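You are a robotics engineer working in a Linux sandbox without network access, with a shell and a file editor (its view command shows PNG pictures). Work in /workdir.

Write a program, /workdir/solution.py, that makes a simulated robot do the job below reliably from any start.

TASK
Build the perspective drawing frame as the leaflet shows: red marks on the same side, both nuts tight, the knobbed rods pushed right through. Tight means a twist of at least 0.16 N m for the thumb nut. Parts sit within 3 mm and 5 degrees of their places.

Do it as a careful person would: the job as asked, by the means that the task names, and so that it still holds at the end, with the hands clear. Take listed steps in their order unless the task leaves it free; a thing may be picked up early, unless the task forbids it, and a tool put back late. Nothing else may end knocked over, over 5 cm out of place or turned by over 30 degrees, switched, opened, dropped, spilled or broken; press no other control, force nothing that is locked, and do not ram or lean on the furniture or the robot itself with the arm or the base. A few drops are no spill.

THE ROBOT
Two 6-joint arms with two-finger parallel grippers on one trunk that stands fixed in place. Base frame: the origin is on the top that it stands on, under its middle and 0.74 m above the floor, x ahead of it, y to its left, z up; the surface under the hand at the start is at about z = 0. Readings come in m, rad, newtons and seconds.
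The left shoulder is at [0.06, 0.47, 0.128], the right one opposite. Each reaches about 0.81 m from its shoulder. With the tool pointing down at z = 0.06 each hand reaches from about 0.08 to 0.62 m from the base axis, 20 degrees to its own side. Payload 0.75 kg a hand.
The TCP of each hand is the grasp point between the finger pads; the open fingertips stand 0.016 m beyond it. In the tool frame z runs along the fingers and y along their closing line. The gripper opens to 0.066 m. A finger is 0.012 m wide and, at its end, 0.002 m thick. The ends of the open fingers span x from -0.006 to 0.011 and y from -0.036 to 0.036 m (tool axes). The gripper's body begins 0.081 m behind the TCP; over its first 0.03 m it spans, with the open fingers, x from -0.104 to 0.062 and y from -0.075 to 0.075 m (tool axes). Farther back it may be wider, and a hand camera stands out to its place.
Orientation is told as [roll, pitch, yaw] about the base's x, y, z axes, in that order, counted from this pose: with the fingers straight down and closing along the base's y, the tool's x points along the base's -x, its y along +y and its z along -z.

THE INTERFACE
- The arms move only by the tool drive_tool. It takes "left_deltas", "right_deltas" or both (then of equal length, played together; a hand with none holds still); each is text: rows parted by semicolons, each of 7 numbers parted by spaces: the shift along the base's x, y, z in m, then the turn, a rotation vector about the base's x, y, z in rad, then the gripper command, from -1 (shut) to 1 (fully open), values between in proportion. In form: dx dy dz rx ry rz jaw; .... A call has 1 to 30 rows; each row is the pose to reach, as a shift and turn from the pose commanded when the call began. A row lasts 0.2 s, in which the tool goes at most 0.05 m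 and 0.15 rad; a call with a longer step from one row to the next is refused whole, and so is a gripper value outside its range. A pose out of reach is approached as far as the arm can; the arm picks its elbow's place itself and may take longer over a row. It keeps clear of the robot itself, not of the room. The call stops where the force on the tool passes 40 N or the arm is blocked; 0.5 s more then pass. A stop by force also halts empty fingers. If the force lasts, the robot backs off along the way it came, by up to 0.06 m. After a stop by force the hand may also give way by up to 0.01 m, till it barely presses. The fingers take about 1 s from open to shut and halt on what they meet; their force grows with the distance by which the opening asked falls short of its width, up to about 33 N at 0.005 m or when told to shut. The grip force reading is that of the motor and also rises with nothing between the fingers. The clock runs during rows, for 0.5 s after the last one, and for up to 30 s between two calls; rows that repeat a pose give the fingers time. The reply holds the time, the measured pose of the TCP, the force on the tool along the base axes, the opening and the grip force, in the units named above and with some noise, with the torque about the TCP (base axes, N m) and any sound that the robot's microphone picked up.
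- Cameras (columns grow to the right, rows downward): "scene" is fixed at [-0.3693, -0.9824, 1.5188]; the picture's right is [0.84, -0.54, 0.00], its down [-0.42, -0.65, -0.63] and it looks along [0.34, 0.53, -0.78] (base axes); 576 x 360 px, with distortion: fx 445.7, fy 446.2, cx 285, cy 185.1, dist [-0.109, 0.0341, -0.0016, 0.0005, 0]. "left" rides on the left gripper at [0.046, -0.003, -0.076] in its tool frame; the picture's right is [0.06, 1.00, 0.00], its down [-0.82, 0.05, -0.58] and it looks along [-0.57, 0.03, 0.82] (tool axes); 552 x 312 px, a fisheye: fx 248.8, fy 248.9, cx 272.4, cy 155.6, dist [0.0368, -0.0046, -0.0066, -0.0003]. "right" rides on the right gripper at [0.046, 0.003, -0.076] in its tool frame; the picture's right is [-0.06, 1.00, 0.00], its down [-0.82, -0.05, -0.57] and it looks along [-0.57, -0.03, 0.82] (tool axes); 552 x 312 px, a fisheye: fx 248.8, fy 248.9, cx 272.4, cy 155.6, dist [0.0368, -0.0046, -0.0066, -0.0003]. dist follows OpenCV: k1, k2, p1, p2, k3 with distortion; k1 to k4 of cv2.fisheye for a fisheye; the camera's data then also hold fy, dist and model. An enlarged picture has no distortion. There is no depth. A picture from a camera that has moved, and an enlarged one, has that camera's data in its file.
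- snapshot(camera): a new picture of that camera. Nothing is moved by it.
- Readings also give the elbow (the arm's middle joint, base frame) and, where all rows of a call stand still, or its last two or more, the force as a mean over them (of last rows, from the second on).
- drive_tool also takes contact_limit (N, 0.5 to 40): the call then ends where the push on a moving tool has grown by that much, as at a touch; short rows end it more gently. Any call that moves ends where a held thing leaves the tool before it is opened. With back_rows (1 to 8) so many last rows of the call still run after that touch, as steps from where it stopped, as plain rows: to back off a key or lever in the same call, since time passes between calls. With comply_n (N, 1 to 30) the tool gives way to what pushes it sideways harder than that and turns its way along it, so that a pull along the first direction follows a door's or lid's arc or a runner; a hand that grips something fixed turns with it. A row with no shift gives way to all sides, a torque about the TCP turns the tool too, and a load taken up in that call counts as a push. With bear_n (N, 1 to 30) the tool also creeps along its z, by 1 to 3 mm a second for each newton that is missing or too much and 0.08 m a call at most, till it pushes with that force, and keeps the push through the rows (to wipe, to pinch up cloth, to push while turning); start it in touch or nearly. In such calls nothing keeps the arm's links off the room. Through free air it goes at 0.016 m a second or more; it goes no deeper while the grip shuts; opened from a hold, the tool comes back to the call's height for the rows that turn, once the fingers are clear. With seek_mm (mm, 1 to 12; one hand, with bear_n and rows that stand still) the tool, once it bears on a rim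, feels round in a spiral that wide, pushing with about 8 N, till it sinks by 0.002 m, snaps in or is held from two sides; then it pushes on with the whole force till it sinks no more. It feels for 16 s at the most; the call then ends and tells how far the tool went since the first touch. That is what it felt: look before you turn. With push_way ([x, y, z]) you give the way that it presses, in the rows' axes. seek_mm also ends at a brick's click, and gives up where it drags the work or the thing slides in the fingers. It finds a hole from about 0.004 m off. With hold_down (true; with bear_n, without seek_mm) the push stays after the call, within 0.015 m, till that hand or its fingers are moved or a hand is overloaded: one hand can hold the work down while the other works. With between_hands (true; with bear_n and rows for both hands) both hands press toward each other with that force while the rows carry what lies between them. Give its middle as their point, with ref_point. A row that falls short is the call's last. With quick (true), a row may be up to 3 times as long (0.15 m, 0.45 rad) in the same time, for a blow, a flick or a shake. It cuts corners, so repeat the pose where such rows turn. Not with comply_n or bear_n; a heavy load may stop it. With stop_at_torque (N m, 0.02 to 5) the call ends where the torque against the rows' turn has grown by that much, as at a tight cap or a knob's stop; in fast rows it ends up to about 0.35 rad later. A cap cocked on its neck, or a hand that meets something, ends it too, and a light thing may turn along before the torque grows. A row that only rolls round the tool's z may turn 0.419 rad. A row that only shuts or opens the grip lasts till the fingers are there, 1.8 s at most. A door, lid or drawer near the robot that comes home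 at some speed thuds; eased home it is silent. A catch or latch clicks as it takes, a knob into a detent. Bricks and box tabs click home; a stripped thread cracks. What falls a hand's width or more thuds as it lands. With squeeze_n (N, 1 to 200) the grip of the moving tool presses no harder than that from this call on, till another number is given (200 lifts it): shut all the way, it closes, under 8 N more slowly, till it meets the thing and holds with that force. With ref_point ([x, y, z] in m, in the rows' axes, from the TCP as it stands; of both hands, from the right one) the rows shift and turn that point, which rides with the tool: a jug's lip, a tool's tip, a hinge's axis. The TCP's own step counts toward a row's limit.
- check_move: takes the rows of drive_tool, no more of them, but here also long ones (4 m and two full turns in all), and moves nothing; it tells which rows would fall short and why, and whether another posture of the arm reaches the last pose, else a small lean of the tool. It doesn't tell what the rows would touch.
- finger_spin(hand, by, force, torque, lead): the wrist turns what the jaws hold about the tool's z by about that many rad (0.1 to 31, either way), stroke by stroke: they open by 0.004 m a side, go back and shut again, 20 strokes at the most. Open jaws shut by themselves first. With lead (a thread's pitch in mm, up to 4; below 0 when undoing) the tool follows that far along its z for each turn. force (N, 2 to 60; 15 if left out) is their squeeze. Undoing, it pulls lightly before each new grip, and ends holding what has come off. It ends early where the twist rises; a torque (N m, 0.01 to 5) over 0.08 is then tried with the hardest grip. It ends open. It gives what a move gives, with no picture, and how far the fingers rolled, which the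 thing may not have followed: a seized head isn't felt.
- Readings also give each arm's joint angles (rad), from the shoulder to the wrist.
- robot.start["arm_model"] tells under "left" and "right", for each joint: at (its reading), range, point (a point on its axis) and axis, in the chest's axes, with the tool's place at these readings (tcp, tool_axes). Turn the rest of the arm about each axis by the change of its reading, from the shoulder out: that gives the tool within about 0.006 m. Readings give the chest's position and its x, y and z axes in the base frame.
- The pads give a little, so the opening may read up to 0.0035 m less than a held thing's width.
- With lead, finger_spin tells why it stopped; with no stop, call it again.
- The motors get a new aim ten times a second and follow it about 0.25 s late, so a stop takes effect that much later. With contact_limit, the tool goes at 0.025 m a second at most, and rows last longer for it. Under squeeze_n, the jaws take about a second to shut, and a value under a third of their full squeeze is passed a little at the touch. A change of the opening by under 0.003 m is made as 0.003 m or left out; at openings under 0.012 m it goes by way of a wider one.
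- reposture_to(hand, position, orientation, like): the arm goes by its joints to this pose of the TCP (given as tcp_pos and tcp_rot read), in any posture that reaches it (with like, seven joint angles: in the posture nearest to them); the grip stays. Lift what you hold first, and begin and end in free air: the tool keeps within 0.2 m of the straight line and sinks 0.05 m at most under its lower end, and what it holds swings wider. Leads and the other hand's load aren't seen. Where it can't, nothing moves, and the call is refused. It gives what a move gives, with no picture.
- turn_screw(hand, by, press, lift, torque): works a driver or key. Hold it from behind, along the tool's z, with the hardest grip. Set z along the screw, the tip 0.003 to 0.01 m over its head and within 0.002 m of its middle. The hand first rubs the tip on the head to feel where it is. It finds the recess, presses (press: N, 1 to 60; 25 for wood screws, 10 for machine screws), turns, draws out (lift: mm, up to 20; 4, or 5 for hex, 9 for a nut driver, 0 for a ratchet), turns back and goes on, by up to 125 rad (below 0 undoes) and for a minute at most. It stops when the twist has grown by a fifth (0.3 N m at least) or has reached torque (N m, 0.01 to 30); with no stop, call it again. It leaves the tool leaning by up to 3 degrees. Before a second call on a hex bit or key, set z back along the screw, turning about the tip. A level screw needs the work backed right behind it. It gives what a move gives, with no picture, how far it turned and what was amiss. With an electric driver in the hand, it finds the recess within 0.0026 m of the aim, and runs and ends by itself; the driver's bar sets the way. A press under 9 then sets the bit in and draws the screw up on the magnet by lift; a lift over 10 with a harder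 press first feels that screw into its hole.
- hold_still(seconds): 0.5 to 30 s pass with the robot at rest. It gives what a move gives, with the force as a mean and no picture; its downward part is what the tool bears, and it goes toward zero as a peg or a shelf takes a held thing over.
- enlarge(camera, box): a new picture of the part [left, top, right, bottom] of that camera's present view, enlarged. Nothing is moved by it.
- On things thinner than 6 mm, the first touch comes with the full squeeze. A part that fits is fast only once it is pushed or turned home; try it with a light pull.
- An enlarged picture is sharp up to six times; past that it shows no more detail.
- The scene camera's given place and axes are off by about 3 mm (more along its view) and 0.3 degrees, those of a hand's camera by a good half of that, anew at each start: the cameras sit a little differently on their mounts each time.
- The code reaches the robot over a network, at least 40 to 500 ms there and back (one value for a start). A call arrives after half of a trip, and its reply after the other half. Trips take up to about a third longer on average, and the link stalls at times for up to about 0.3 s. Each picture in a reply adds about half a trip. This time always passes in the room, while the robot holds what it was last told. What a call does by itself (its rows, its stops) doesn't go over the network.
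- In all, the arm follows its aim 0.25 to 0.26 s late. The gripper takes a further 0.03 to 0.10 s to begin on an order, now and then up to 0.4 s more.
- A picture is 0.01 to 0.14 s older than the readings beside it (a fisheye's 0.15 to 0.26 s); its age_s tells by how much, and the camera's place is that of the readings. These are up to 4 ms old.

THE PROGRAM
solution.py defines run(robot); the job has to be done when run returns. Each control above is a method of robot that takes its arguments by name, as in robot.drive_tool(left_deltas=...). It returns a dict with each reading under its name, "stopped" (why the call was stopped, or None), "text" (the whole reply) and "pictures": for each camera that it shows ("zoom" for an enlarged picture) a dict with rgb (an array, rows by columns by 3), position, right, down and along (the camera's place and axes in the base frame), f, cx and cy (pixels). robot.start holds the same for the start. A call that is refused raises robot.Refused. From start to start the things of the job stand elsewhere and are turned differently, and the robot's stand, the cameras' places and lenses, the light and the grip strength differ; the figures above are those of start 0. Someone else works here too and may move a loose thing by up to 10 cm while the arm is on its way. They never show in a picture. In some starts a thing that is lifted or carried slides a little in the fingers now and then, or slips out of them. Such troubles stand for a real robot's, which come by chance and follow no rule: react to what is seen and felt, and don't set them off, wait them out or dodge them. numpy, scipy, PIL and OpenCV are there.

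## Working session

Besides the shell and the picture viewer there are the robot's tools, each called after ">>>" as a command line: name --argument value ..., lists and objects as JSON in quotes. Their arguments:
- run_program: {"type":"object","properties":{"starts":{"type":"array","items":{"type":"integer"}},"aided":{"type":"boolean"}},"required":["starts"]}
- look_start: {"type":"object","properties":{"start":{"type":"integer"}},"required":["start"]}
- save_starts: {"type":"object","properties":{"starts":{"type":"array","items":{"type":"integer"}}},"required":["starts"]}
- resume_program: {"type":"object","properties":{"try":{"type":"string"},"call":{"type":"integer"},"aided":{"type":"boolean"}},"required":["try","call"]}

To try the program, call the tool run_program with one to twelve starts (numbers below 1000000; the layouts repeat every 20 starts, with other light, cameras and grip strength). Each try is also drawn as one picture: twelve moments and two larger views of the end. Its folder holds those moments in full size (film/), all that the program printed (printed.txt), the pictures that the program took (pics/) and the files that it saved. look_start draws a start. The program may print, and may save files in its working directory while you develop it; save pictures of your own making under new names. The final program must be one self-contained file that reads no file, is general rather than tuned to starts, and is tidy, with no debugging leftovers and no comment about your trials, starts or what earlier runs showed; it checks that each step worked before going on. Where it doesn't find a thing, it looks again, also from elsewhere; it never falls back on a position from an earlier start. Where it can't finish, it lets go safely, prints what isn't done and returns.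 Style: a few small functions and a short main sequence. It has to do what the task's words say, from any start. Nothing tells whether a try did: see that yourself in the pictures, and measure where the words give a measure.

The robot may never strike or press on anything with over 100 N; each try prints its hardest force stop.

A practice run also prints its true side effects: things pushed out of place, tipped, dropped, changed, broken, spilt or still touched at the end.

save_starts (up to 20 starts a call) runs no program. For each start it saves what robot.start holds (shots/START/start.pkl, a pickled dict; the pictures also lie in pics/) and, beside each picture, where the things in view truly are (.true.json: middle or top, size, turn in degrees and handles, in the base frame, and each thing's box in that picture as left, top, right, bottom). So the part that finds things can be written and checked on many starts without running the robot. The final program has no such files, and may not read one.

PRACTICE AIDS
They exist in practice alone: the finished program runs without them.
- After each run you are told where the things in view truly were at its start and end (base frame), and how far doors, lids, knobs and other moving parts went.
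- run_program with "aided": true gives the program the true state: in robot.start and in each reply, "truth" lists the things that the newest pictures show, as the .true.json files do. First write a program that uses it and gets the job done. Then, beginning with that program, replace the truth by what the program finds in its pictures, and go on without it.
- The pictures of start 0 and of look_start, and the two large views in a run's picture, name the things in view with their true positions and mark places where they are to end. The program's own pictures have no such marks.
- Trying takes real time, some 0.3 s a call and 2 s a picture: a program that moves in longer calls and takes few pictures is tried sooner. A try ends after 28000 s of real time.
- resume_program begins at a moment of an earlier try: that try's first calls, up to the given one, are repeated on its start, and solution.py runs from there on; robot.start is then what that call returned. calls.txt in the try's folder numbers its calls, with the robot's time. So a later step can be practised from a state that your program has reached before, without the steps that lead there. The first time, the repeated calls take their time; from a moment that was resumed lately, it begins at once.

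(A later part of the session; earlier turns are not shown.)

```bash
cd /workdir; cat src/k_build.py; cat src/l_check.py
```

```text
# ---------------------------------------------------------------- handling the parts

Seat = collections.namedtuple("Seat", "parent pose mouths stride play sag", defaults=[np.eye(4)])
FULL_GRIP, LIGHT_GRIP = 200, 12
IN_HAND = spread((1.5, 0.5, 1.5), (1, 2.5, 1))
SLID = spread((4, 0.5, 6), (1, 8, 1))


def reach_for(world, arm, thing, hold):
    """Bring the open fingers round the thing, looking at it on the way."""
    world.park(world.other(arm))
    arm.jaw = min(hold.width + GAPE, OPEN)
    world.travel(arm, thing.world @ hold.pose @ shift(-Z * BACK))
    world.confirm(arm, thing, (thing.world @ hold.pose)[:3, 3], 0.55)
    back = -(thing.world @ hold.pose)[:3, 2] * 0.01
    arm.settle(shift(back * 3.5) @ thing.world @ hold.pose, back)
    world.confirm(arm, thing, (thing.world @ hold.pose)[:3, 3], 0.35)
    end = thing.world @ hold.pose
    arm.go(arm.run_up(shift(back * 3) @ end, back) + arm.line(shift(back * 3) @ end, end, 0.006))
    if hold.overlap < 0.004:
        arm.glide(shift(-Z * 0.004) @ end, 0.002, push=np.r_[-2 * Z, 0, 0, 0])


def close_on(arm, part, width, squeeze):
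    """Shut the fingers, which have to meet the part at its width."""
    arm.grip(0, squeeze_n=squeeze)
    if not max(width - 0.005, 0.0015) < arm.opening < width + 0.003:
        arm.grip(width + GAPE)
        arm.glide(arm.hand.T @ shift(-Z * BACK))
        raise Trouble(f"the fingers missed the {part.name}")


def fetch(world, part, carry):
    """Grip the part."""
    arm, hold, world.in_work = carry.arm, carry.hold, part
    reach_for(world, arm, part, hold)
    off = gap(np.eye(4), inv(arm.hand.T) @ part.world @ hold.pose)
    close_on(arm, part, hold.width, FULL_GRIP)
    part.origin = (part.parent, part.T)
    part.T, part.parent, arm.held = twist(off * (1, 0, 1, 0, 1, 0)) @ inv(hold.pose), arm.hand, part
    world.belief.reset(part, in_axes(part.T, IN_HAND))


def pick_up(world, part, carry):
    fetch(world, part, carry)
    carry.arm.glide(shift(Z * LIFT) @ carry.arm.hand.T)


def let_go(world, arm, parent, T, doubt, back=BACK):
    """Open the fingers on a part that now stands at T on the parent, and draw the hand back."""
    part = arm.held
    arm.relax()
    arm.grip(arm.opening + GAPE if arm.holding else OPEN)
    part.T, part.parent, arm.held = T, parent, None
    world.belief.reset(part, doubt)
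    arm.glide(arm.hand.T @ shift(-Z * back))


def look_at_held(world, view, part, loose):
    """Correct the pose of a part in the fingers, also if it has slid or swung; tells whether it was seen."""
    T = part.T
    for doubt, degrees in [(IN_HAND * loose, 0)] + [(SLID, degrees) for degrees in (0, 14, -14, 28, -28)]:
        part.T = turn(Y * degrees * DEG) @ T
        world.belief.loosen(part, in_axes(part.T, doubt))
        least = 0.75 if degrees else 0.6
        if world.fit(view, part, least).share >= least:
            return True
    part.T = T
    world.belief.reset(part, in_axes(T, IN_HAND))
    return False


def put_down(world, arm, goal):
    """Stand the held part on a flat top."""
    part = arm.held
    world.travel(arm, shift(Z * LIFT) @ goal @ inv(part.T))
    view = arm.picture(goal[:3, 3], 0.6)
    world.fit(view, world.named("board")[0])
    look_at_held(world, view, part, 1.0)
    end = goal @ inv(part.T)
    arm.settle(shift(Z * 0.008) @ end, Z * 0.01)
    arm.glide(shift(-Z * 0.001) @ end, 0.003, push=np.r_[-2 * Z, 0, 0, 0])
    off = gap(goal, part.world)
    if norm(off[:3]) > 0.008:
        raise Trouble(f"the {part.name} does not come down where it should")
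    spot = shift(off[:3] * (1, 1, 0)) @ goal
    let_go(world, arm, None, spot, in_axes(pose(spot[:3, :3]), spread((2, 2, 0), (0, 0, 2))))


def set_aside(world, part, planned):
    """Move a loose part to where planned bodies neither touch it nor wall it in; tells whether it was moved."""
    def safe(T):
        return merged(planned).apart(part.shape, T, 0.02) > 0.016 and plan_carry(world, part, T, [T], planned=planned).cost < limit

    limit = plan_carry(world, part, part.world, [part.world]).cost + 5
    if limit == np.inf or safe(part.world):
        return False
    for spots in free_spots(world, part, [rest_of(part)], part.middle, planned):
        spots = [spot @ twin for spot in spots if safe(spot) for twin in part.kind.twins]
        carry = spots and plan_carry(world, part, part.world, spots)
        if carry and carry.cost < limit + 1:
            pick_up(world, part, carry)
            put_down(world, carry.arm, spots[carry.goal])
            return True
    return False


# ---------------------------------------------------------------- fitting a part into its seat

PECKS = np.array([(0, 0)] * 3 + sorted(itertools.product((0, -1, 1), repeat=2), key=norm)[1:] + [(-2, 0), (2, 0), (0, -2), (0, 2)])
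PRESSES = ((3, 0, 1.5), (5, 0, 2.5), (6, 3, 3.5), (6, 6, 4), (9, 6, 4), (9, 3, 4.5), (12, 0, 4.5))  # N; mm of wiggle; mm left at most


class Fitting:
    """A held part on its way into its seat, along its own z."""

    slack = 1.5 * MM

    def __init__(self, world, arm, seat, twin):
        self.world, self.arm, self.part, self.seat, self.twin = world, arm, arm.held, seat, twin
        skin = self.part.shape.skin
        self.tip, self.foot = Z * skin[:, 2].min(), skin[skin[:, 2] < skin[:, 2].min() + 1e-4]

    @property
    def goal(self):
        return self.seat.parent.world @ self.seat.pose @ self.twin

    @property
    def axis(self):
        return self.goal[:3, 2]

    @property
    def entrance(self):
        return apply(self.goal, self.tip + Z * self.seat.mouths[0])

    @property
    def short(self):
        """How far the part has yet to go, at the point of its foot that lags most."""
        return apply(inv(self.goal) @ self.part.world, self.foot)[:, 2].max() - self.tip[2]

    def past(self, mouth):
        return self.short < mouth - self.slack

    def hand_at(self, short, aside=(0, 0)):
        return self.goal @ shift((*aside, short)) @ inv(self.part.T)

    def hand_home(self):
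        return self.hand_at(0)

    def push(self, force):
        return np.r_[-force * self.axis, 0, 0, 0]

    def look(self, half_angle, loose):
        """Correct the poses of the part and its seat; tells whether both were seen."""
        eye, grip = self.arm.camera.world[:3, 3], self.arm.hand.T[:3, 3]
        view = self.arm.picture(eye + unit(self.entrance - eye) + unit(grip - eye) * (half_angle > 0.4), half_angle)
        self.world.nudged(self.seat.parent, 0.8 * self.seat.parent.built)
        marks = self.seat.parent.chain()[::-1] + [t for t in self.world.things if t.built and t.name in ("upright", "rail")]
        found = [self.world.fit(view, mark).share >= 0.6 for mark in dict.fromkeys(marks) if mark is not self.part]
        if "rod" in self.part.name and self.short > self.seat.mouths[0]:
            look_at_held(self.world, view, self.part, loose)
            swing_to_tip(view, self.part, grip)
        return look_at_held(self.world, view, self.part, loose) and any(found)

    def line_up(self, mouth, careful):
        """Bring the part just before a mouth of its seat, and look."""
        for half_angle, loose in ((0.6, 0.3), (0.3, 0.05)) if careful else ((0.35, 0.5),):
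            tip = apply(self.part.T, self.tip) * (mouth == self.seat.mouths[0])
            self.arm.settle(self.hand_at(mouth + 0.001 + 2 * self.slack), self.axis * 0.009, tip)
            self.look(half_angle, loose)

    def peck(self, mouth, aside):
        """Push at a mouth, a little aside of its middle; tells whether the part went in."""
        start, end = self.hand_at(mouth + 0.003, aside), self.hand_at(mouth - 0.005, aside)
        self.arm.go(self.arm.run_up(start, self.axis * 0.009) + self.arm.line(start, end, 0.002), self.push(0))
        return self.past(mouth - 0.0005)

    def enter(self, mouth):
        """Peck at a mouth and round it, till the part goes in."""
        for count, aside in enumerate(PECKS * self.seat.stride):
            self.line_up(mouth, careful=count % 4 == 0)
            if self.peck(mouth, aside):
                return True
        return False

    def wiggle(self, force, radius):
        """Circle under a push, so that the part frees itself where it has caught."""
        short, turns = self.short, np.linspace(0, 1, 24)
        ring = radius * np.minimum(4 * turns, 1)[:, None] * np.column_stack([f(4.5 * math.pi * turns) for f in (np.cos, np.sin)])
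        self.arm.go([self.arm.joints_for(self.hand_at(short, aside)) for aside in [*ring, ring[-1] / 2, (0, 0)]], self.push(force))

    def press_home(self):
        """Push the part in, freeing it where it catches; tells whether it is seen to be home."""
        for force, radius, left in PRESSES:
            if not (self.past(self.seat.mouths[0]) or self.enter(self.seat.mouths[0])):
                return False
            if radius:
                self.wiggle(force - 1, radius * MM)
            self.arm.glide(self.hand_home(), 0.005, push=self.push(force))
            self.look(0.6, 1.0)
            if self.short < left * MM:
                return True
        return False

    def go_on(self):
        """Like press_home, for a part that has been gripped anew in its seat."""
        return self.press_home()

    def finish(self):
        """Let go of the part, which is in its seat, and see that it stays."""
        let_go(self.world, self.arm, self.seat.parent, self.seat.pose @ self.seat.sag, self.seat.play)
        self.world.confirm(self.arm, self.part, self.entrance, 0.6)

    def back_out(self):
        """Draw the part out of its seat."""
        self.arm.relax()
        self.arm.glide(shift(self.axis * max(self.seat.mouths[0] + HOVER - self.short, 0)) @ self.arm.hand.T, push=self.push(0))


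class Planting(Fitting):
    """A plain rod on its way into its loose hole. Slid down along one wall, it stays upright enough for the rail to catch it."""

    def hand_home(self):
        return shift(3 * MM * self.seat.parent.world[:3, 1]) @ self.hand_at(0)


class Threading(Fitting):
    """A knobbed rod on its way through the uprights. It goes by feel, as a level push could slide the board."""

    slack = 3.5 * MM

    def look(self, half_angle, loose):
        return super().look(half_angle, 0.03 if self.past(self.seat.mouths[0]) else loose)

    def approach(self, short):
        if self.short > short + 2 * self.slack:
            self.arm.glide(self.hand_at(short))
            self.look(0.6, 1.0)

    def peck(self, mouth, aside):
        start = self.hand_at(mouth + 2 * self.slack, aside)
        self.arm.go(self.arm.run_up(start, self.axis * 0.009), self.push(0))
        return self.arm.feel(start, self.hand_at(mouth - 3 * self.slack, aside))

    def press_home(self):
        for mouth in self.seat.mouths:
            if not self.past(mouth):
                self.approach(mouth + HOVER)
                if not self.enter(mouth):
                    return False
        self.approach(0.02)
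        self.arm.feel(self.arm.hand.T, self.hand_at(-self.slack))
        self.look(0.6, 1.0)
        return self.short < 2 * self.slack

    def go_on(self):
        """The rod is set level first, as it would bind in its hole."""
        self.arm.glide(self.hand_at(self.short), 0.002)
        return self.press_home()


WRIST_ROLL, PITCH, THREAD, NUT_GAPE = 2.8, 1 * MM, 6.8 * MM, 50 * MM
TIGHT, WRIST_FRICTION, MARGIN = 0.16, 0.12, 0.06


class Screwing(Fitting):
    """A thumb nut on its way down its stud."""

    height, stud_end = THREAD, 0

    def peck(self, mouth, aside):
        """The nut is on if the hand sinks deeper than it did on the stud's end."""
        super().peck(mouth, aside)
        level = arm_frames(self.arm.side, self.arm.hand.q)[0][2, 3]
        self.stud_end = max(self.stud_end, level)
        note('   nut level %.1f below %.1f' % (level * 1e3, (self.stud_end - level) * 1e3))
        return level < self.stud_end - 1.3 * MM

    def press_home(self):
        mouth = self.seat.mouths[0]
        self.line_up(mouth, careful=False)
        self.peck(mouth, (0, 4.5 * MM))
        return self.enter(mouth)

    def go_on(self):
        self.height = norm(self.part.origin[1][:3, 3] - self.seat.pose[:3, 3])
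        return True

    def leave(self, back):
        let_go(self.world, self.arm, self.seat.parent, self.seat.pose @ shift(Z * self.height), self.seat.play, back)

    def grip_anew(self, roll, squeeze):
        """Let go, roll the wrist and grip the nut again."""
        arm, nut = self.arm, self.part
        self.leave(0.02)
        arm.jaw = NUT_GAPE
        arm.roll(roll)
        self.world.confirm(arm, nut, nut.middle, 0.4)
        heading = turn(Z * (yaw_of(inv(nut.world) @ arm.hand.T) - math.pi))
        arm.settle(nut.world @ at(0, 0, 20.5) @ heading @ pose(DOWN), self.axis * 0.012)
        close_on(arm, nut, 24 * MM, squeeze)
        nut.origin, arm.held = (nut.parent, nut.T), nut
        nut.attach(arm.hand)
        arm.follow(arm.line(arm.hand.T, shift(-Z * PITCH) @ arm.hand.T, 0.008), self.push(1))

    def tighten(self):
        """Turn on in small steps till the twist is ample or the knurl starts to slip; tells whether the nut is tight."""
        arm, felt, narrowest = self.arm, [0, 0, 0], self.arm.opening
        while len(felt) < 45 and felt[-3] < TIGHT + WRIST_FRICTION + MARGIN and arm.opening < narrowest + 0.45 * MM:
            if arm.roll(0.035):
                break
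            felt, narrowest = sorted(felt + [arm.twist]), min(narrowest, arm.opening)
            note('      tw %.2f' % arm.twist, 'q6 %.1f' % (arm.hand.q[5] / DEG), arm.reply.get('sound'), arm.opening)
        return felt[-3] > TIGHT + WRIST_FRICTION

    def finish(self):
        """Spin the nut down with a light grip, and tighten it with the full one on the same flats of its knurl."""
        arm = self.arm
        arm.grip(0, squeeze_n=LIGHT_GRIP)
        for _ in range(14):
            first = arm.rolled
            seated = arm.roll(WRIST_ROLL - first, 0.25, stop_at_torque=0.05)
            self.height = max(self.height - (arm.rolled - first) / (2 * math.pi) * PITCH, 0)
            note('   stroke', f1(self.off), 'op', arm.opening, 'tw %.2f' % arm.twist, 'height %.1f' % (self.height * 1e3), seated)
            if seated:
                self.grip_anew(-math.pi * (arm.rolled > 0.5), FULL_GRIP)
                if self.tighten():
                    note('TIGHT', 'TOO HIGH' if self.height > 2.5 * MM else '')
                    self.height = 0
                    return self.leave(BACK)
            self.grip_anew(-WRIST_ROLL - arm.rolled, LIGHT_GRIP)
        self.leave(BACK)
        raise Trouble("a nut does not get tight")


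FITTINGS = {"rod": Planting, "knobbed rod": Threading, "nut": Screwing}


# ---------------------------------------------------------------- building

def seat_poses(part, seat):
    return seat.parent.world @ seat.pose @ part.kind.twins


def fitting_holds(name):
    """The holds with which a part can be built in: a nut has to turn with the wrist."""
    return [hold for hold in KINDS[name].holds if name != "nut" or hold.pose[2, 2] < -0.999]


def held_plan(world, arm, goals, depth):
    """How the part can be brought to one of the goal poses as it is held."""
    return plan_carry(world, arm.held, None, goals, depth, [arm], [Hold(inv(arm.held.T), arm.opening + 0.002, 0, 0)])


def fit_in(world, arm, seat):
    """Put the held part into the seat."""
    part, carry = arm.held, held_plan(world, arm, seat_poses(arm.held, seat), seat.mouths[0])
    if carry.arm is None:
        raise Trouble(f"the {part.name} cannot be brought to its seat as it is held")
    fitting = FITTINGS.get(part.name, Fitting)(world, arm, seat, part.kind.twins[carry.goal])
    if part.name == "nut":
        fitting.twin = turn(Z * (SIDE[arm.side] * arm.joints_for(fitting.hand_at(0))[5] + WRIST_ROLL)) @ fitting.twin
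    world.travel(arm, fitting.hand_at(seat.mouths[0] + HOVER))
    try:
        if not fitting.look(0.6, 1.0):
            raise Trouble(f"the {part.name} or its seat cannot be seen")
        if not fitting.press_home():
            raise Trouble(f"the {part.name} does not go into its seat")
    except Trouble:
        if arm.holding:
            fitting.back_out()
        elif fitting.past(seat.mouths[0]):
            part.origin = (seat.parent, seat.pose @ shift(Z * fitting.short * (fitting.axis[2] < 0.5)))
        raise
    fitting.finish()


def push_home(world, part, seat, halfway=None):
    """Take a new grip on a part that is on its way into its seat, and finish."""
    short = norm(part.T[:3, 3] - seat.pose[:3, 3])
    carry = plan_carry(world, part, part.world, seat_poses(part, seat)[:1], short, ways=fitting_holds(part.name))
    if carry.arm is None:
        raise Trouble(f"the {part.name} cannot be gripped to push it home")
    fetch(world, part, carry)
    world.belief.reset(part, in_axes(part.T, IN_HAND / 10))
    arm, fitting = carry.arm, FITTINGS.get(part.name, Fitting)(world, carry.arm, seat, np.eye(4))
    with contextlib.suppress(Trouble):
        if fitting.go_on():
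            return fitting.finish()
    if arm.holding and halfway:
        fitting.seat = halfway
        arm.glide(fitting.hand_at(0), push=fitting.push(0))
        fitting.finish()
    elif arm.holding:
        let_go(world, arm, seat.parent, inv(seat.parent.world) @ part.world, spread(2, 1))
    raise Trouble(f"the {part.name} cannot be pushed home")


def best_carry(world, parts, seat, ways):
    plans = [(plan_carry(world, part, part.world, seat_poses(part, seat), seat.mouths[0], ways=ways), part) for part in parts]
    return min(plans, key=lambda plan: plan[0].cost)


def leave_at(world, arm, parent, T):
    """Leave the held part at this pose on the parent: in a hole of the stand, or resting on a top."""
    if parent and parent.name == "stand":
        fit_in(world, arm, Seat(parent, T, [30 * MM - apply(T, arm.held.shape.skin)[:, 2].min()], 1 * MM, spread(0.5, 2)))
    else:
        put_down(world, arm, parent.world @ T if parent else T)


def take_one(world, parts, seats, ways):
    """Pick up the part that is best placed for one of the seats; if none is, move one to a better place first."""
    for _ in range(4):
        for seat in seats:
            carry, part = best_carry(world, parts, seat, ways)
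            if carry.arm:
                pick_up(world, part, carry)
                return carry.arm
        relays = [(plan_relay(world, part, seat_poses(part, seats[0]), seats[0].mouths[0], ways), part) for part in parts]
        relay, part = min(relays, key=lambda plan: plan[0].cost)
        if not relay.carry:
            break
        pick_up(world, part, relay.carry)
        leave_at(world, relay.carry.arm, relay.parent, relay.pose)
    raise Trouble(f"no way is found to bring a {parts[0].name} to its seat")


def install(world, name, *seats):
    """Build in one part of this name, from whatever state an earlier attempt has left. A second seat lies halfway in."""
    parts, home = [part for part in world.named(name) if not part.built], seats[0]
    part, seat = next((part for part in parts if part.parent is home.parent), None), None
    if part is None:
        arm = next((arm for arm in world.arms if arm.held), None) or take_one(world, parts, seats, fitting_holds(name))
        part = arm.held
        seat = next((seat for seat in seats if held_plan(world, arm, seat_poses(part, seat), seat.mouths[0]).arm), home)
        fit_in(world, arm, seat)
    if seat is not home:
        push_home(world, part, *seats)
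    part.seat = home


def steps(world):
    """The leaflet's steps: the name of a part, its seat, and a seat halfway in for a part that may need a new grip there."""
    board, rail, post = (world.named(name)[0] for name in ("board", "rail", "post"))
    in_one_hole = in_axes(at(0, 0, -99), spread((0.4, 0.4, 3), (2, 0.7, 0))), at(0, 0, 99) @ turn(Y * 5 * DEG) @ at(0, 0, -99)
    for x in (91, -91):
        yield "upright", Seat(board, at(x, 65, 37), [24 * MM], 0.6 * MM, spread((0.4, 0.4, 0.2), (0.4, 0.4, 1.5)))
    for x in (40, 0, -40):
        yield "rod", Seat(board, at(x, 75, 13), [24 * MM], 1.5 * MM, spread(0.3, (2.5, 2.5, 0)))
    yield "rail", Seat(board, at(0, 69, 157), [24 * MM], 1.5 * MM, spread(0.4, 1))
    for x in (91, -91):
        yield "nut", Seat(rail, at(x, -4, 16), [8.5 * MM], 1.3 * MM, spread((0.4, 0.4, 1), (0.5, 0.5, 0)))
    for z in (77, 117):
        yield ("knobbed rod", Seat(board, at(-110, 65, 0) @ lying(z), [212 * MM, 30 * MM], 1.6 * MM, spread((0.4, 0.4, 3), (0.2, 0.2, 0))),
               Seat(board, at(-8, 65, 0) @ lying(z), [110 * MM], 1.6 * MM, *in_one_hole))
    yield "post", Seat(board, at(0, -75, 25), [14 * MM], 0.6 * MM, spread(0.4, 1))
    yield "peep sight", Seat(post, at(0, 0, 31.8), [16 * MM], 0.6 * MM, spread(0.4, 1))


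# ---------------------------------------------------------------- checking the work

ASTRAY = {"upright": spread((0.2, 0.2, 0.3), (1, 0.2, 1)), "rail": spread((0.3, 2, 0.2), (1, 0, 0.3)),
          "nut": spread((0.2, 0.2, 1), 0), "knobbed rod": spread((0.2, 1, 3), (0.2, 0, 0)), "rod": spread(0.2, (1, 1, 0)),
          "post": spread((0.2, 0.2, 2), 0.5), "peep sight": spread((0.2, 0.2, 2), 1)}
INSPECTION = (((95, 65, 115), (0.5, -0.55, 0.65)), ((-80, 65, 115), (-0.5, -0.55, 0.65)), ((0, -75, 55), (0.6, 0.2, 0.75)))
TOLERANCE = 1.8 * MM


def stray(part):
    """How far a part that is built in stands from its place."""
    middle = part.shape.skin.mean(0)
    return norm(apply(part.T, middle) - apply(part.seat.pose, middle))


def inspect(world):
    """Look the frame over; gives the parts that are off their places."""
    board, parts = world.named("board")[0], [thing for thing in world.things if thing.built]
    for part in parts:
        world.belief.loosen(part, ASTRAY[part.name])
    for point, (x, y, z) in INSPECTION:
        sides = [board.T[:3, :3] @ side for side in ((x, y, z), (x, -y, z))]
        view = world.look_from(apply(board.T, np.multiply(point, MM)), sides, 0.2, 0.6)
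        world.belief.loosen(board, spread((1, 1, 0), (0, 0, 0.4)))
        for thing in [board] + parts:
            world.fit(view, thing)
    note('INSPECT', *[f'{p.name[:3]}{f1(apply(p.T, p.shape.skin.mean(0)) - apply(p.seat.pose, p.shape.skin.mean(0)))}' for p in parts])
    return [part for part in parts if part.name in ("knobbed rod", "post", "peep sight", "rail") and stray(part) > TOLERANCE]


def true_up(world):
    """Press home what has shifted since it was built in; the rail comes last, as it sets the frame upright."""
    for _ in range(4):
        strays = inspect(world)
        if not strays:
            return
        for part in sorted(strays, key=lambda part: part.name == "rail"):
            push_home(world, part, part.seat)
    raise Trouble("not in place: " + ", ".join(part.name for part in strays))
```

```bash
cd /workdir; cat src/h_world.py; cat src/d_parts.py
```

```text
# ---------------------------------------------------------------- finding things and getting about

SURVEY = ((0.12, 0.25, 70, 0), (0.20, 0.10, 30, 0), (0.38, 0.20, 10, 10), (0.42, 0.40, 0, 5), (0.22, 0.45, 0, -5))
SECOND_SURVEY = ((0.15, 0.33, 110, 0), (0.27, 0.14, 70, 10), (0.40, 0.28, -30, 12), (0.36, 0.50, 50, 0), (0.30, 0.33, -40, 0))
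PARK, HIGH = (0.20, 0.42, 0, 0), 0.29
SIGHT_LINE = rot(-Y * 18 * DEG) @ Z
FROM_ABOVE = [(-0.2, 0, 1), (-0.6, 0, 1), (-0.4, 0.5, 1), (-0.4, -0.5, 1), (0.2, 0.4, 1), (0.2, -0.4, 1)]
FACING_THE_ROBOT = (-120 * DEG, -60 * DEG)
ON_TOP, LEANING = spread((6, 6, 0), (0, 0, 4)), spread((6, 6, 10), (9, 9, 4))
SLACK = {"upright": spread((0.5, 0.5, 0.3), (0.3, 0.3, 1)), "rod": spread((0.5, 0.5, 0.3), (2.5, 2.5, 0)),
         "peep sight": spread((0.7, 0.7, 0.3), (2, 2, 2)), "knobbed rod": spread((0.4, 0.7, 3), (0.3, 0.1, 0))}


def overhead(side, x, y, yaw, tilt):
    """A hand pose above all things on the table, mirrored for the right arm."""
    return pose(rot(Z * SIDE[side] * yaw * DEG) @ rot(-Y * tilt * DEG) @ DOWN, (x, -SIDE[side] * y, HIGH))


def in_axes(T, cov):
    """A pose covariance given about some frame, in the axes of a body that stands at T in that frame."""
    R = T[:3, :3].T
    carry = np.block([[R, R @ np.cross(np.eye(3), T[:3, 3]).T], [np.zeros((3, 3)), R]])
    return carry @ cov @ carry.T


class Thing(Body):
    """A thing on the table."""

    def __init__(self, name, T=None, parent=None):
        self.kind = KINDS[name]
        super().__init__(name, self.kind.shape, T, parent)
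        self.seat, self.origin = None, None

    @property
    def built(self):
        return self.seat is not None

    def yaws(self, rest):
        """The range of turns on the table that covers all the ways in which it can look."""
        return FACING_THE_ROBOT if self.name == "leaflet" else (0, 2 * math.pi / (len(self.kind.twins) if rest[2, 2] > 0.9 else 1))

    @property
    def middle(self):
        return apply(self.world, self.shape.skin.mean(0))


class World:
    """The arms, and what is known of the things before them."""

    def __init__(self, robot):
        self.robot, self.belief, self.things, self.in_work = robot, Belief(), [], None
        self.arms = [Arm(robot, side, self.belief) for side in SIDE]
        self.trunk = Body("robot", robot_shape())

    def named(self, name):
        return [thing for thing in self.things if thing.name == name]

    def other(self, arm):
        return self.arms[arm is self.arms[0]]

    def obstacles(self, without=None):
        return [self.trunk] + [thing for thing in self.things if without not in thing.chain()]

    def travel(self, arm, T):
        """Take the hand to a pose along a free way."""
        tool = merged([arm.hand] + [arm.held] * bool(arm.held), inv(arm.hand.T))
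        tool.add(hand_shape(round(arm.jaw / MM)), np.eye(4))
        room, ends = Room(arm.side, self.obstacles(arm.held) + [self.other(arm).hand]), (arm.hand.true_q, arm.joints_for(T))
        path = room.route(tool, *ends, 0.15) or room.route(tool, *ends, 0.02)
        if not path:
            raise Trouble(f"the {arm.side} arm finds no free way")
        rows = []
        for a, b in zip(path, path[1:]):
            count = int(max(sweep(a, b) / 0.03, np.abs(b - a).max() / 0.13)) + 1
            rows += [a + (b - a) * share for share in np.r_[np.arange(1, count), count - 0.3, count] / count]
        arm.go(rows)

    def park(self, arm):
        T = overhead(arm.side, *PARK)
        if norm(gap(arm.hand.T, T)[:3]) > 0.03:
            self.travel(arm, T)

    def fit(self, view, body, least=0.6):
        view.recall()
        return self.belief.fit(view, body, self.things + [view.camera.parent], least)

    def nudged(self, thing, mm):
        """Allow for the thing having been nudged sideways by about this much."""
        self.belief.loosen(thing, in_axes(pose(thing.T[:3, :3]), spread((mm, mm, 0), (0, 0, 0.4 * mm))))

    def confirm(self, arm, thing, point, half_angle):
        """Correct the poses of a thing and of what it stands in; it has to be found."""
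        view, chain = arm.picture(point, half_angle), thing.chain()[::-1]
        for mm, loose in ((1, 0), (4, 1)):
            for body in chain[:-1] or chain:
                self.nudged(body, mm)
            self.belief.loosen(thing, spread(3, 2) * loose * bool(thing.parent))
            if [self.fit(view, body).share for body in chain][-1] >= 0.6:
                return
        raise Trouble(f"the {thing.name} is not where it was")

    def now(self):
        """Set the models of the hands back to the present, after work on older pictures."""
        for arm in self.arms:
            arm.update(arm.reply)

    def survey(self, stations):
        """Pictures of the whole table from both hands."""
        views = []
        for arm in self.arms:
            self.park(self.other(arm))
            arm.jaw = OPEN
            for station in stations:
                self.travel(arm, overhead(arm.side, *station))
                views.append(arm.picture(apply(arm.hand.T, 0.3 * Z), 0.6))
                self.fit(views[-1], arm.hand, 0.7)
                if station is stations[1]:
                    views += [arm.picture((0.55, 0, 0.1), 0.7), arm.picture((0.5, 0, 0), 0.4)]
        return views

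    def look_from(self, point, sides, distance, half_angle):
        """A picture of the point from one of these sides, by whichever hand gets there with ease."""
        turns = [(side, swing(SIGHT_LINE, -side) @ rot(SIGHT_LINE * a * DEG)) for side in unit(sides) for a in range(0, 360, 15)]
        poses = np.array([pose(R, point + side * distance - R @ LENS) for side, R in turns])
        options = [(cost, arm, T) for arm in self.arms for cost, T in zip(strain(arm.side, poses), poses) if cost < np.inf]
        for _, arm, T in sorted(options, key=lambda option: option[0]):
            if Room(arm.side, self.obstacles()).clearance(hand_shape(66), arm.joints_for(T)) >= ROOMY:
                self.park(self.other(arm))
                arm.jaw = OPEN
                self.travel(arm, T)
                return arm.picture(point, half_angle)
        raise Trouble("no place is found to look from")

    def look_round(self, point):
        """Pictures of the place round a point from several sides, each set right by the large things in it."""
        views = []
        for side in FROM_ABOVE:
            with contextlib.suppress(Trouble):
                views.append(self.look_from(point, [side], 0.33, 0.6))
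                for thing in self.things:
                    if not thing.kind.holds:
                        self.fit(views[-1], thing, 0.7)
        return views

    def take_in(self, thing, views):
        """Correct the pose of a thing from all the pictures."""
        for view in views:
            self.fit(view, thing, 0.7)
        self.now()


class Search:
    """Looks for a thing, with all that it carries, in a set of pictures."""

    def __init__(self, world, thing, views, load=()):
        self.world, self.thing, self.views, self.colour = world, thing, views, COLOURS.get(thing.name)
        self.known = [other for other in world.things if thing not in other.chain()]
        family = [thing, *load] + [other for other in world.things if thing in other.chain()[1:]]
        self.shape, self.taken = merged(family, inv(thing.world)), merged(self.known + [world.trunk])
        self.middle = thing.shape.skin.mean(0)

    def doubt(self, T, spread):
        """A covariance about the middle of the thing, along the table's axes, in the thing's own terms."""
        return in_axes(pose(T[:3, :3]) @ shift(-self.middle), spread)

    def support(self, view, T, doubt=ON_TOP):
        """How well a picture bears out that the thing stands about there, and the pose that fits it best."""
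        view.recall()
        model = Body("model", self.shape, T)
        fit = Fit(view, model, [model], self.doubt(T, doubt) + spread(1, 0.5), self.known + [view.camera.parent]).search()
        like = sample(likeness(view, self.colour, 3), fit.pixels[None]).mean() if fit.seen else 0
        self.world.now()
        return fit.seen * (fit.share * min(0.5 + like, 1) - 0.65), model.T

    def sightings(self, rests):
        """Views and poses worth a closer fit: first the best of each picture, then the second best, and so on."""
        seen = []
        for view in self.views:
            view.recall()
            covers = merged(self.known + [view.camera.parent])
            spots = [spot for rest in rests for spot in sightings(view, self.shape, self.colour, rest, covers, self.thing.yaws(rest))]
            seen += [(rank, -score, view, T) for rank, (score, T) in enumerate(sorted(spots, key=lambda s: -s[0]))]
        return [(view, T) for _, _, view, T in sorted(seen, key=lambda s: s[:2])]

    def same(self, A, B):
        return any(np.abs(apply(A @ twin, self.shape.skin) - apply(B, self.shape.skin)).max() < 0.012 for twin in self.thing.kind.twins)

    def settle(self, T, doubt, views):
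        """Take it that the thing stands about at this pose, and correct that from the pictures."""
        self.thing.T, self.thing.parent = T, None
        self.world.belief.reset(self.thing, self.doubt(T, doubt))
        self.world.take_in(self.thing, views)

    def stays(self):
        """Whether the pictures show the thing about where it was."""
        if sum(self.support(view, self.thing.world)[0] - 0.5 for view in self.views) < 0:
            return False
        self.world.nudged(self.thing, 3)
        self.world.take_in(self.thing, self.views)
        return True

    def vacant(self, T):
        core = apply(T, 0.6 * self.thing.shape.skin + 0.4 * self.middle)
        return self.taken.distance(apply(T, [self.middle]), 0.01) > 0 and self.taken.distance(core, 0) > -0.004

    def candidates(self, rests, doubt):
        """Poses that the pictures agree on, best first, each with its score and its best view."""
        found = []
        for count, (view, T) in enumerate(self.sightings(rests)):
            if not any(self.same(T, other) for _, _, other in found):
                score, T = self.support(view, T, doubt)
                if score > 2 and self.vacant(T):
                    found.append((score + sum(max(self.support(v, T, doubt)[0], -5) for v in self.views if v is not view), view, T))
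            if count >= 2 * len(self.views) * (doubt is LEANING) + len(self.views) and any(score > 15 for score, _, _ in found):
                break
        note('   found', self.thing.name, [(round(f[0]), f1(f[2][:3, 3])) for f in found])
        return sorted(found, key=lambda f: -f[0])

    def closer(self, T):
        """A closer picture of the thing, if it stands at this pose."""
        middle = apply(T, self.middle)
        sides = [side for side in FROM_ABOVE if not self.taken.hides(middle + 0.3 * unit(side), middle + [0.008 * Z], 0.005)]
        return self.world.look_from(middle, sides or FROM_ABOVE, 0.28, 0.3)

    def finds(self, rests, doubt=ON_TOP):
        """Place the thing where the pictures show it to rest; a faint sighting has to stand a closer look."""
        for score, view, T in self.candidates(rests, doubt)[:4]:
            if score < 60:
                view = self.closer(T)
                close, T = self.support(view, T, doubt)
                note('closer', self.thing.name, f1(T[:3, 3]), round(close))
                score = close + np.clip(score, 0, 16)
            if score > 10:
                rest = max(rests, key=lambda rest: rest[2, :3] @ T[2, :3] - abs(rest[2, 3] - T[2, 3]))
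                level = flat(*T[:2, 3], yaw_of(T @ inv(rest))) @ rest
                self.settle(level if doubt is ON_TOP else T, doubt, dict.fromkeys([view] + self.views))
                if doubt is LEANING:
                    self.settle(self.thing.T, doubt, self.views)
                return True
        return False


def find_all(world):
    """Look over the table till every thing of the job is found."""
    missing, views = ["board", "stand", "rest", "rail", "leaflet", "nut", "nut", "post"], []
    for arm in world.arms:
        arm.rise(HIGH)
    for stations in (SURVEY, SECOND_SURVEY):
        views += world.survey(stations)
        for name in list(missing):
            thing = Thing(name)
            load = [Thing(kind, T, thing) for kind, T in STOCK.get(name, [])]
            if Search(world, thing, views, load).finds(thing.kind.rests):
                missing.remove(name)
                world.things += [thing, *load]
                for part in load:
                    world.belief.reset(part, SLACK[part.name])
        if not missing:
            return
    if missing != ["leaflet"]:
        raise Trouble("not found: " + ", ".join(missing))


# ---------------------------------------------------------------- the parts (millimetres)

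def board_shape():
    shape = Shape().box((-120, -100, 8), (120, 100, 25), lambda m: m[1] == 100 and m[2] > 20 or (m[2], m[1]) == (25, 0))
    shape.box((-120, 40, 25), (120, 100, 37), lambda m: m[2] == 25 and m[1] != 40)
    for s in (-1, 1):
        shape.line((120 * s, -100, 25), (120 * s, 40, 25), Z, X * s).slot(91 * s, 65, 37, 14, 18)
    for x in (-40, 0, 40):
        shape.ring((x, 75, 37), Z, 4.2, hole=True)
    return shape.slot(0, -75, 25, 14.4, 10.4)


def stand_shape():
    return Shape().box((-100, -60, 0), (100, 60, 30), lambda m: m[2] == 0).slot(60, 35, 30, 14.4, 10.4)


def rest_shape():
    shape = Shape().box((-85, -45, 0), (85, 45, 5), lambda m: m[2] < 5)
    for s in (-1, 1):
        shape.box((75 * s - 5, -45, 5), (75 * s + 5, 45, 23.5), lambda m: m[2] == 5)
    return shape


def upright_shape():
    shape = Shape().box((-11, -13, 0), (11, 13, 120)).box((-6.6, -8.6, -24), (6.6, 8.6, 0), lambda m: m[2] == 0)
    for s, z in itertools.product((-1, 1), (40, 80)):
        shape.ring((11 * s, 0, z), X * s, 6)
    return shape.tube((0, 0, 120), (0, 0, 143), 3).ring((0, 0, 144.5), Z, 2.6)


def pointed_shape(length):
    shape = Shape().tube((0, 0, 5), (0, 0, length), 2.5).tube((0, 0, 0), (0, 0, 5), 1.1, 2.5)
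    return shape.ring((0, 0, 0), -Z, 1.1, walls=True).ring((0, 0, 5), -Z, 2.5, walls=True)


def rod_shape():
    return pointed_shape(153).tube((0, 0, 153), (0, 0, 158), 2.5, 1.1).ring((0, 0, 158), Z, 1.1, walls=True)


def rail_shape():
    shape = Shape().box((-108, -17, 0), (108, 17, 16))
    for x, y, r in ((-91, -4, 3.3), (91, -4, 3.3), (-40, 6, 2.8), (0, 6, 2.8), (40, 6, 2.8)):
        shape.ring((x, y, 16), Z, r, hole=True)
    return shape.outline([(-30, -17, 16), (30, -17, 16), (30, -9, 16), (-30, -9, 16)], Z)


def nut_shape():
    shape = Shape().tube((0, 0, 6.8), (0, 0, 17), 11.7).tube((0, 0, 0), (0, 0, 6.8), 6.8)
    for z, face, radius in ((0, -Z, 6.8), (17, Z, 11.45)):
        shape.ring((0, 0, z), face, radius, walls=True).ring((0, 0, z), face, 3.12, hole=True)
    return shape.ring((0, 0, 6.8), -Z, 11.7, walls=True)


def knobbed_shape():
    shape = pointed_shape(212).tube((0, 0, 212), (0, 0, 230), 7.5)
    return shape.ring((0, 0, 212), -Z, 7.5, walls=True).ring((0, 0, 230), Z, 7.5, walls=True)


def post_shape():
    shape = Shape().box((-11, -8, 0), (11, 8, 47)).box((-6.9, -4.9, -14), (6.9, 4.9, 0), lambda m: m[2] == 0)
    return shape.slot(0, 0, 47, 12.6, 5.8)


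def peep_shape():
    shape = Shape().box((-6, -2.5, 0), (6, 2.5, 16), lambda m: m[2] == 16)
    shape.box((-9.8, -2.5, 16), (9.8, 2.5, 24.5), lambda m: m[2] == 24.5 or (m[0], m[2]) == (0, 16))
    shape.solid(np.vstack([circle((0, y, 40), Y, 18, 16) for y in (-2.5, 2.5)]))
    for s in (-1, 1):
        shape.ring((0, 2.5 * s, 40), Y * s, 18, walls=True).ring((0, 2.5 * s, 40), Y * s, 4.8)
    return shape


def leaflet_shape():
    corners = [(x, y, z) for x in (-210, 210) for y, z in ((-96, 0), (46, 265), (96, 0))]
    return Shape().solid(corners).outline([corners[k] for k in (0, 1, 4, 3)], unit((0, -265, 142)), hole=-1)


def robot_shape():
    shape = Shape().tube((0, 0, 0), (0, 0, 80), 53).tube((0, 0, 80), (0, 0, 135), 36).tube((0, 0, 135), (0, 0, 600), 22)
    for side in SIDE:
        foot = shoulder(side) / MM * (1, 1, 0)
        shape.tube(foot, foot + Z * 25, 108, 80).tube(foot, foot + Z * 160, 75)
    return shape


@functools.cache
def hand_shape(opening_mm):
    """The gripper's body, camera and fingers, with the fingertips' outlines as the camera sees them."""
    shape = Shape().block((-34, -75, -114), (36, 75, -81)).block((-104, -28, -155), (0, 28, -90))
    shape.block((25, -24, -105), (64, 24, -62)).block((-42, -42, -225), (42, 42, -110))
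    rings = ((16.1, -1.1, 8.9, -0.1, 1.5), (-25, -16, 16.8, 4, 20.3), (-81, -30, 26, 9, 42))
    for s in (-1, 1):
        tip, mid, root = ([(x, s * (opening_mm / 2 + y), z) for x in (x0, x1) for y in (y0, y1)] for z, x0, x1, y0, y1 in rings)
        shape.solid(tip + mid).solid(mid + root)
        shape.line(tip[2], tip[0], -Z, dark=Y * s).line(tip[0], mid[0], -Z, dark=Y * s).line(tip[3], mid[3], -Z, dark=-X)
    return shape


Hold = collections.namedtuple("Hold", "pose width cost overlap")
Kind = collections.namedtuple("Kind", "shape twins rests holds")


def at(x, y, z):
    return shift(np.array([x, y, z]) * MM)


def spins(count):
    return np.array([turn(Z * k * 2 * math.pi / count) for k in range(count)])


def lying(height, spin=0):
    return at(0, 0, height) @ turn(Y * 90 * DEG) @ turn(Z * spin * DEG)


def holds(places, widths, tilts, pad=np.eye(4)):
    """Ways to grip a part from above at a point of the pads. The widths go evenly round it; a tilt brings the camera nearer to its foot."""
    return [Hold(at(*place) @ spin @ turn(-Y * tilt * DEG) @ pose(DOWN) @ inv(pad), width * MM, cost + tilt_cost, 16 * MM - pad[2, 3])
            for place, cost in places.items() for spin, width in zip(spins(len(widths)), widths) if width
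            for tilt, tilt_cost in tilts.items()]


TILTS = {0: 0, 8: 0.1, 16: 0.5, 24: 1.5, 32: 3, -8: 1}
ACROSS, PINCH = {-60: 7.5, -75: 7, -90: 7}, at(3.9, 0, 13.6)
KINDS = {
    "board": Kind(board_shape(), spins(1), [np.eye(4)], []),
    "leaflet": Kind(leaflet_shape(), spins(1), [np.eye(4)], []),
    "stand": Kind(stand_shape(), spins(1), [np.eye(4)], []),
    "rest": Kind(rest_shape(), spins(1), [np.eye(4)], []),
    "upright": Kind(upright_shape(), spins(2), [lying(11), lying(13, 90)],
                    holds({(0, 0, 97): 0, (0, 0, 70): 0.5}, [26, 22] * 2, TILTS | ACROSS)),
    "rod": Kind(rod_shape(), spins(16), [lying(2.5)], holds({(0, 0, 135): 0, (0, 0, 110): 0.5}, [5] * 16, TILTS)
                + holds({(0, 0, 140): 0, (0, 0, 110): 0.5}, [5] * 2, {-75: 7.5, -90: 7}, PINCH)),
    "rail": Kind(rail_shape(), spins(1), [np.eye(4)],
                 holds({(x, 0, 21): abs(x) / 20 for x in range(-60, 61, 20)}, [34, 0] * 2, {0: 0, 12: 0.5, -12: 0.5, 24: 1.5, -24: 1.5})),
    "nut": Kind(nut_shape(), spins(16), [np.eye(4), lying(11.7)], holds({(0, 0, 22): 0}, [24] * 16, {0: 0, 15: 1, 30: 2})
                + holds({(0, 0, 12): 7}, [24] * 16, dict.fromkeys((45, -45, 90, -90, 135, -135), 0), at(3.9, 0, 10))),
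    "knobbed rod": Kind(knobbed_shape(), spins(4), [lying(5)],
                        holds({(0, 0, 222.5): 0}, [15] * 4, {-38: 0.5, -45: 0, -53: 0.3, -60: 1}, at(3.5, 0, 10))
                        + holds({(0, 0, 150): 0, (0, 0, 180): 0}, [5] * 4, {-70: 0, -80: 0.5, -90: 1}, at(3, 0, 8))),
    "post": Kind(post_shape(), spins(2), [at(0, 0, 14), lying(11), lying(8, 90)],
                 holds({(0, 0, 33): 0}, [16, 22] * 2, TILTS | ACROSS | {45: 5, 60: 6}, at(2, 0, 7))),
    "peep sight": Kind(peep_shape(), spins(2), [lying(2.5, 90)],
                       holds({(0, 0, 50): 0}, [5, 0] * 2, TILTS | {0: 1.5, 8: 1}) + holds({(0, 0, 46): 4}, [0, 36] * 2, TILTS)
                       + holds({(0, 0, 43): 7}, [5, 0] * 2, dict.fromkeys((45, -45, 70, -70), 0), at(3.9, 0, 9))
                       + holds({(0, 0, 40): 0}, [0, 36] * 2, {45: 8, 60: 7.5, -45: 8} | ACROSS, PINCH)),
}
LANDINGS = {"upright": [at(0, 0, 24)], "rod": [at(0, 0, 6)], "peep sight": [at(0, 0, 14), at(0, 0, 5.7) @ turn(Y * 72 * DEG)],
            "nut": [at(0, 0, 17) @ pose(DOWN), at(0, 0, 5.6) @ turn(Y * 55 * DEG)]}
BEECH, BRASS, STEEL, BLACK = (4.85, 0.57, 0.47), (4.8, 0.5, 0.7), (5.1, 0.05, 0.03), (3.85, 0.05, 0.03)
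COLOURS = {"upright": BEECH, "rail": BEECH, "post": BEECH, "rod": BRASS, "knobbed rod": BRASS, "nut": STEEL, "peep sight": BLACK}
STOCK = {
    "stand": [("upright", at(x, 35, 30)) for x in (-70, -5)] + [("rod", at(x, -35, 6)) for x in (-75, -30, 15)]
    + [("peep sight", at(65, -35, 14))],
    "rest": [("knobbed rod", at(-112, y, 0) @ lying(20.5)) for y in (-25, 25)],
}
STAND_HOLES = STOCK["stand"] + [("post", at(60, 35, 30))]
```

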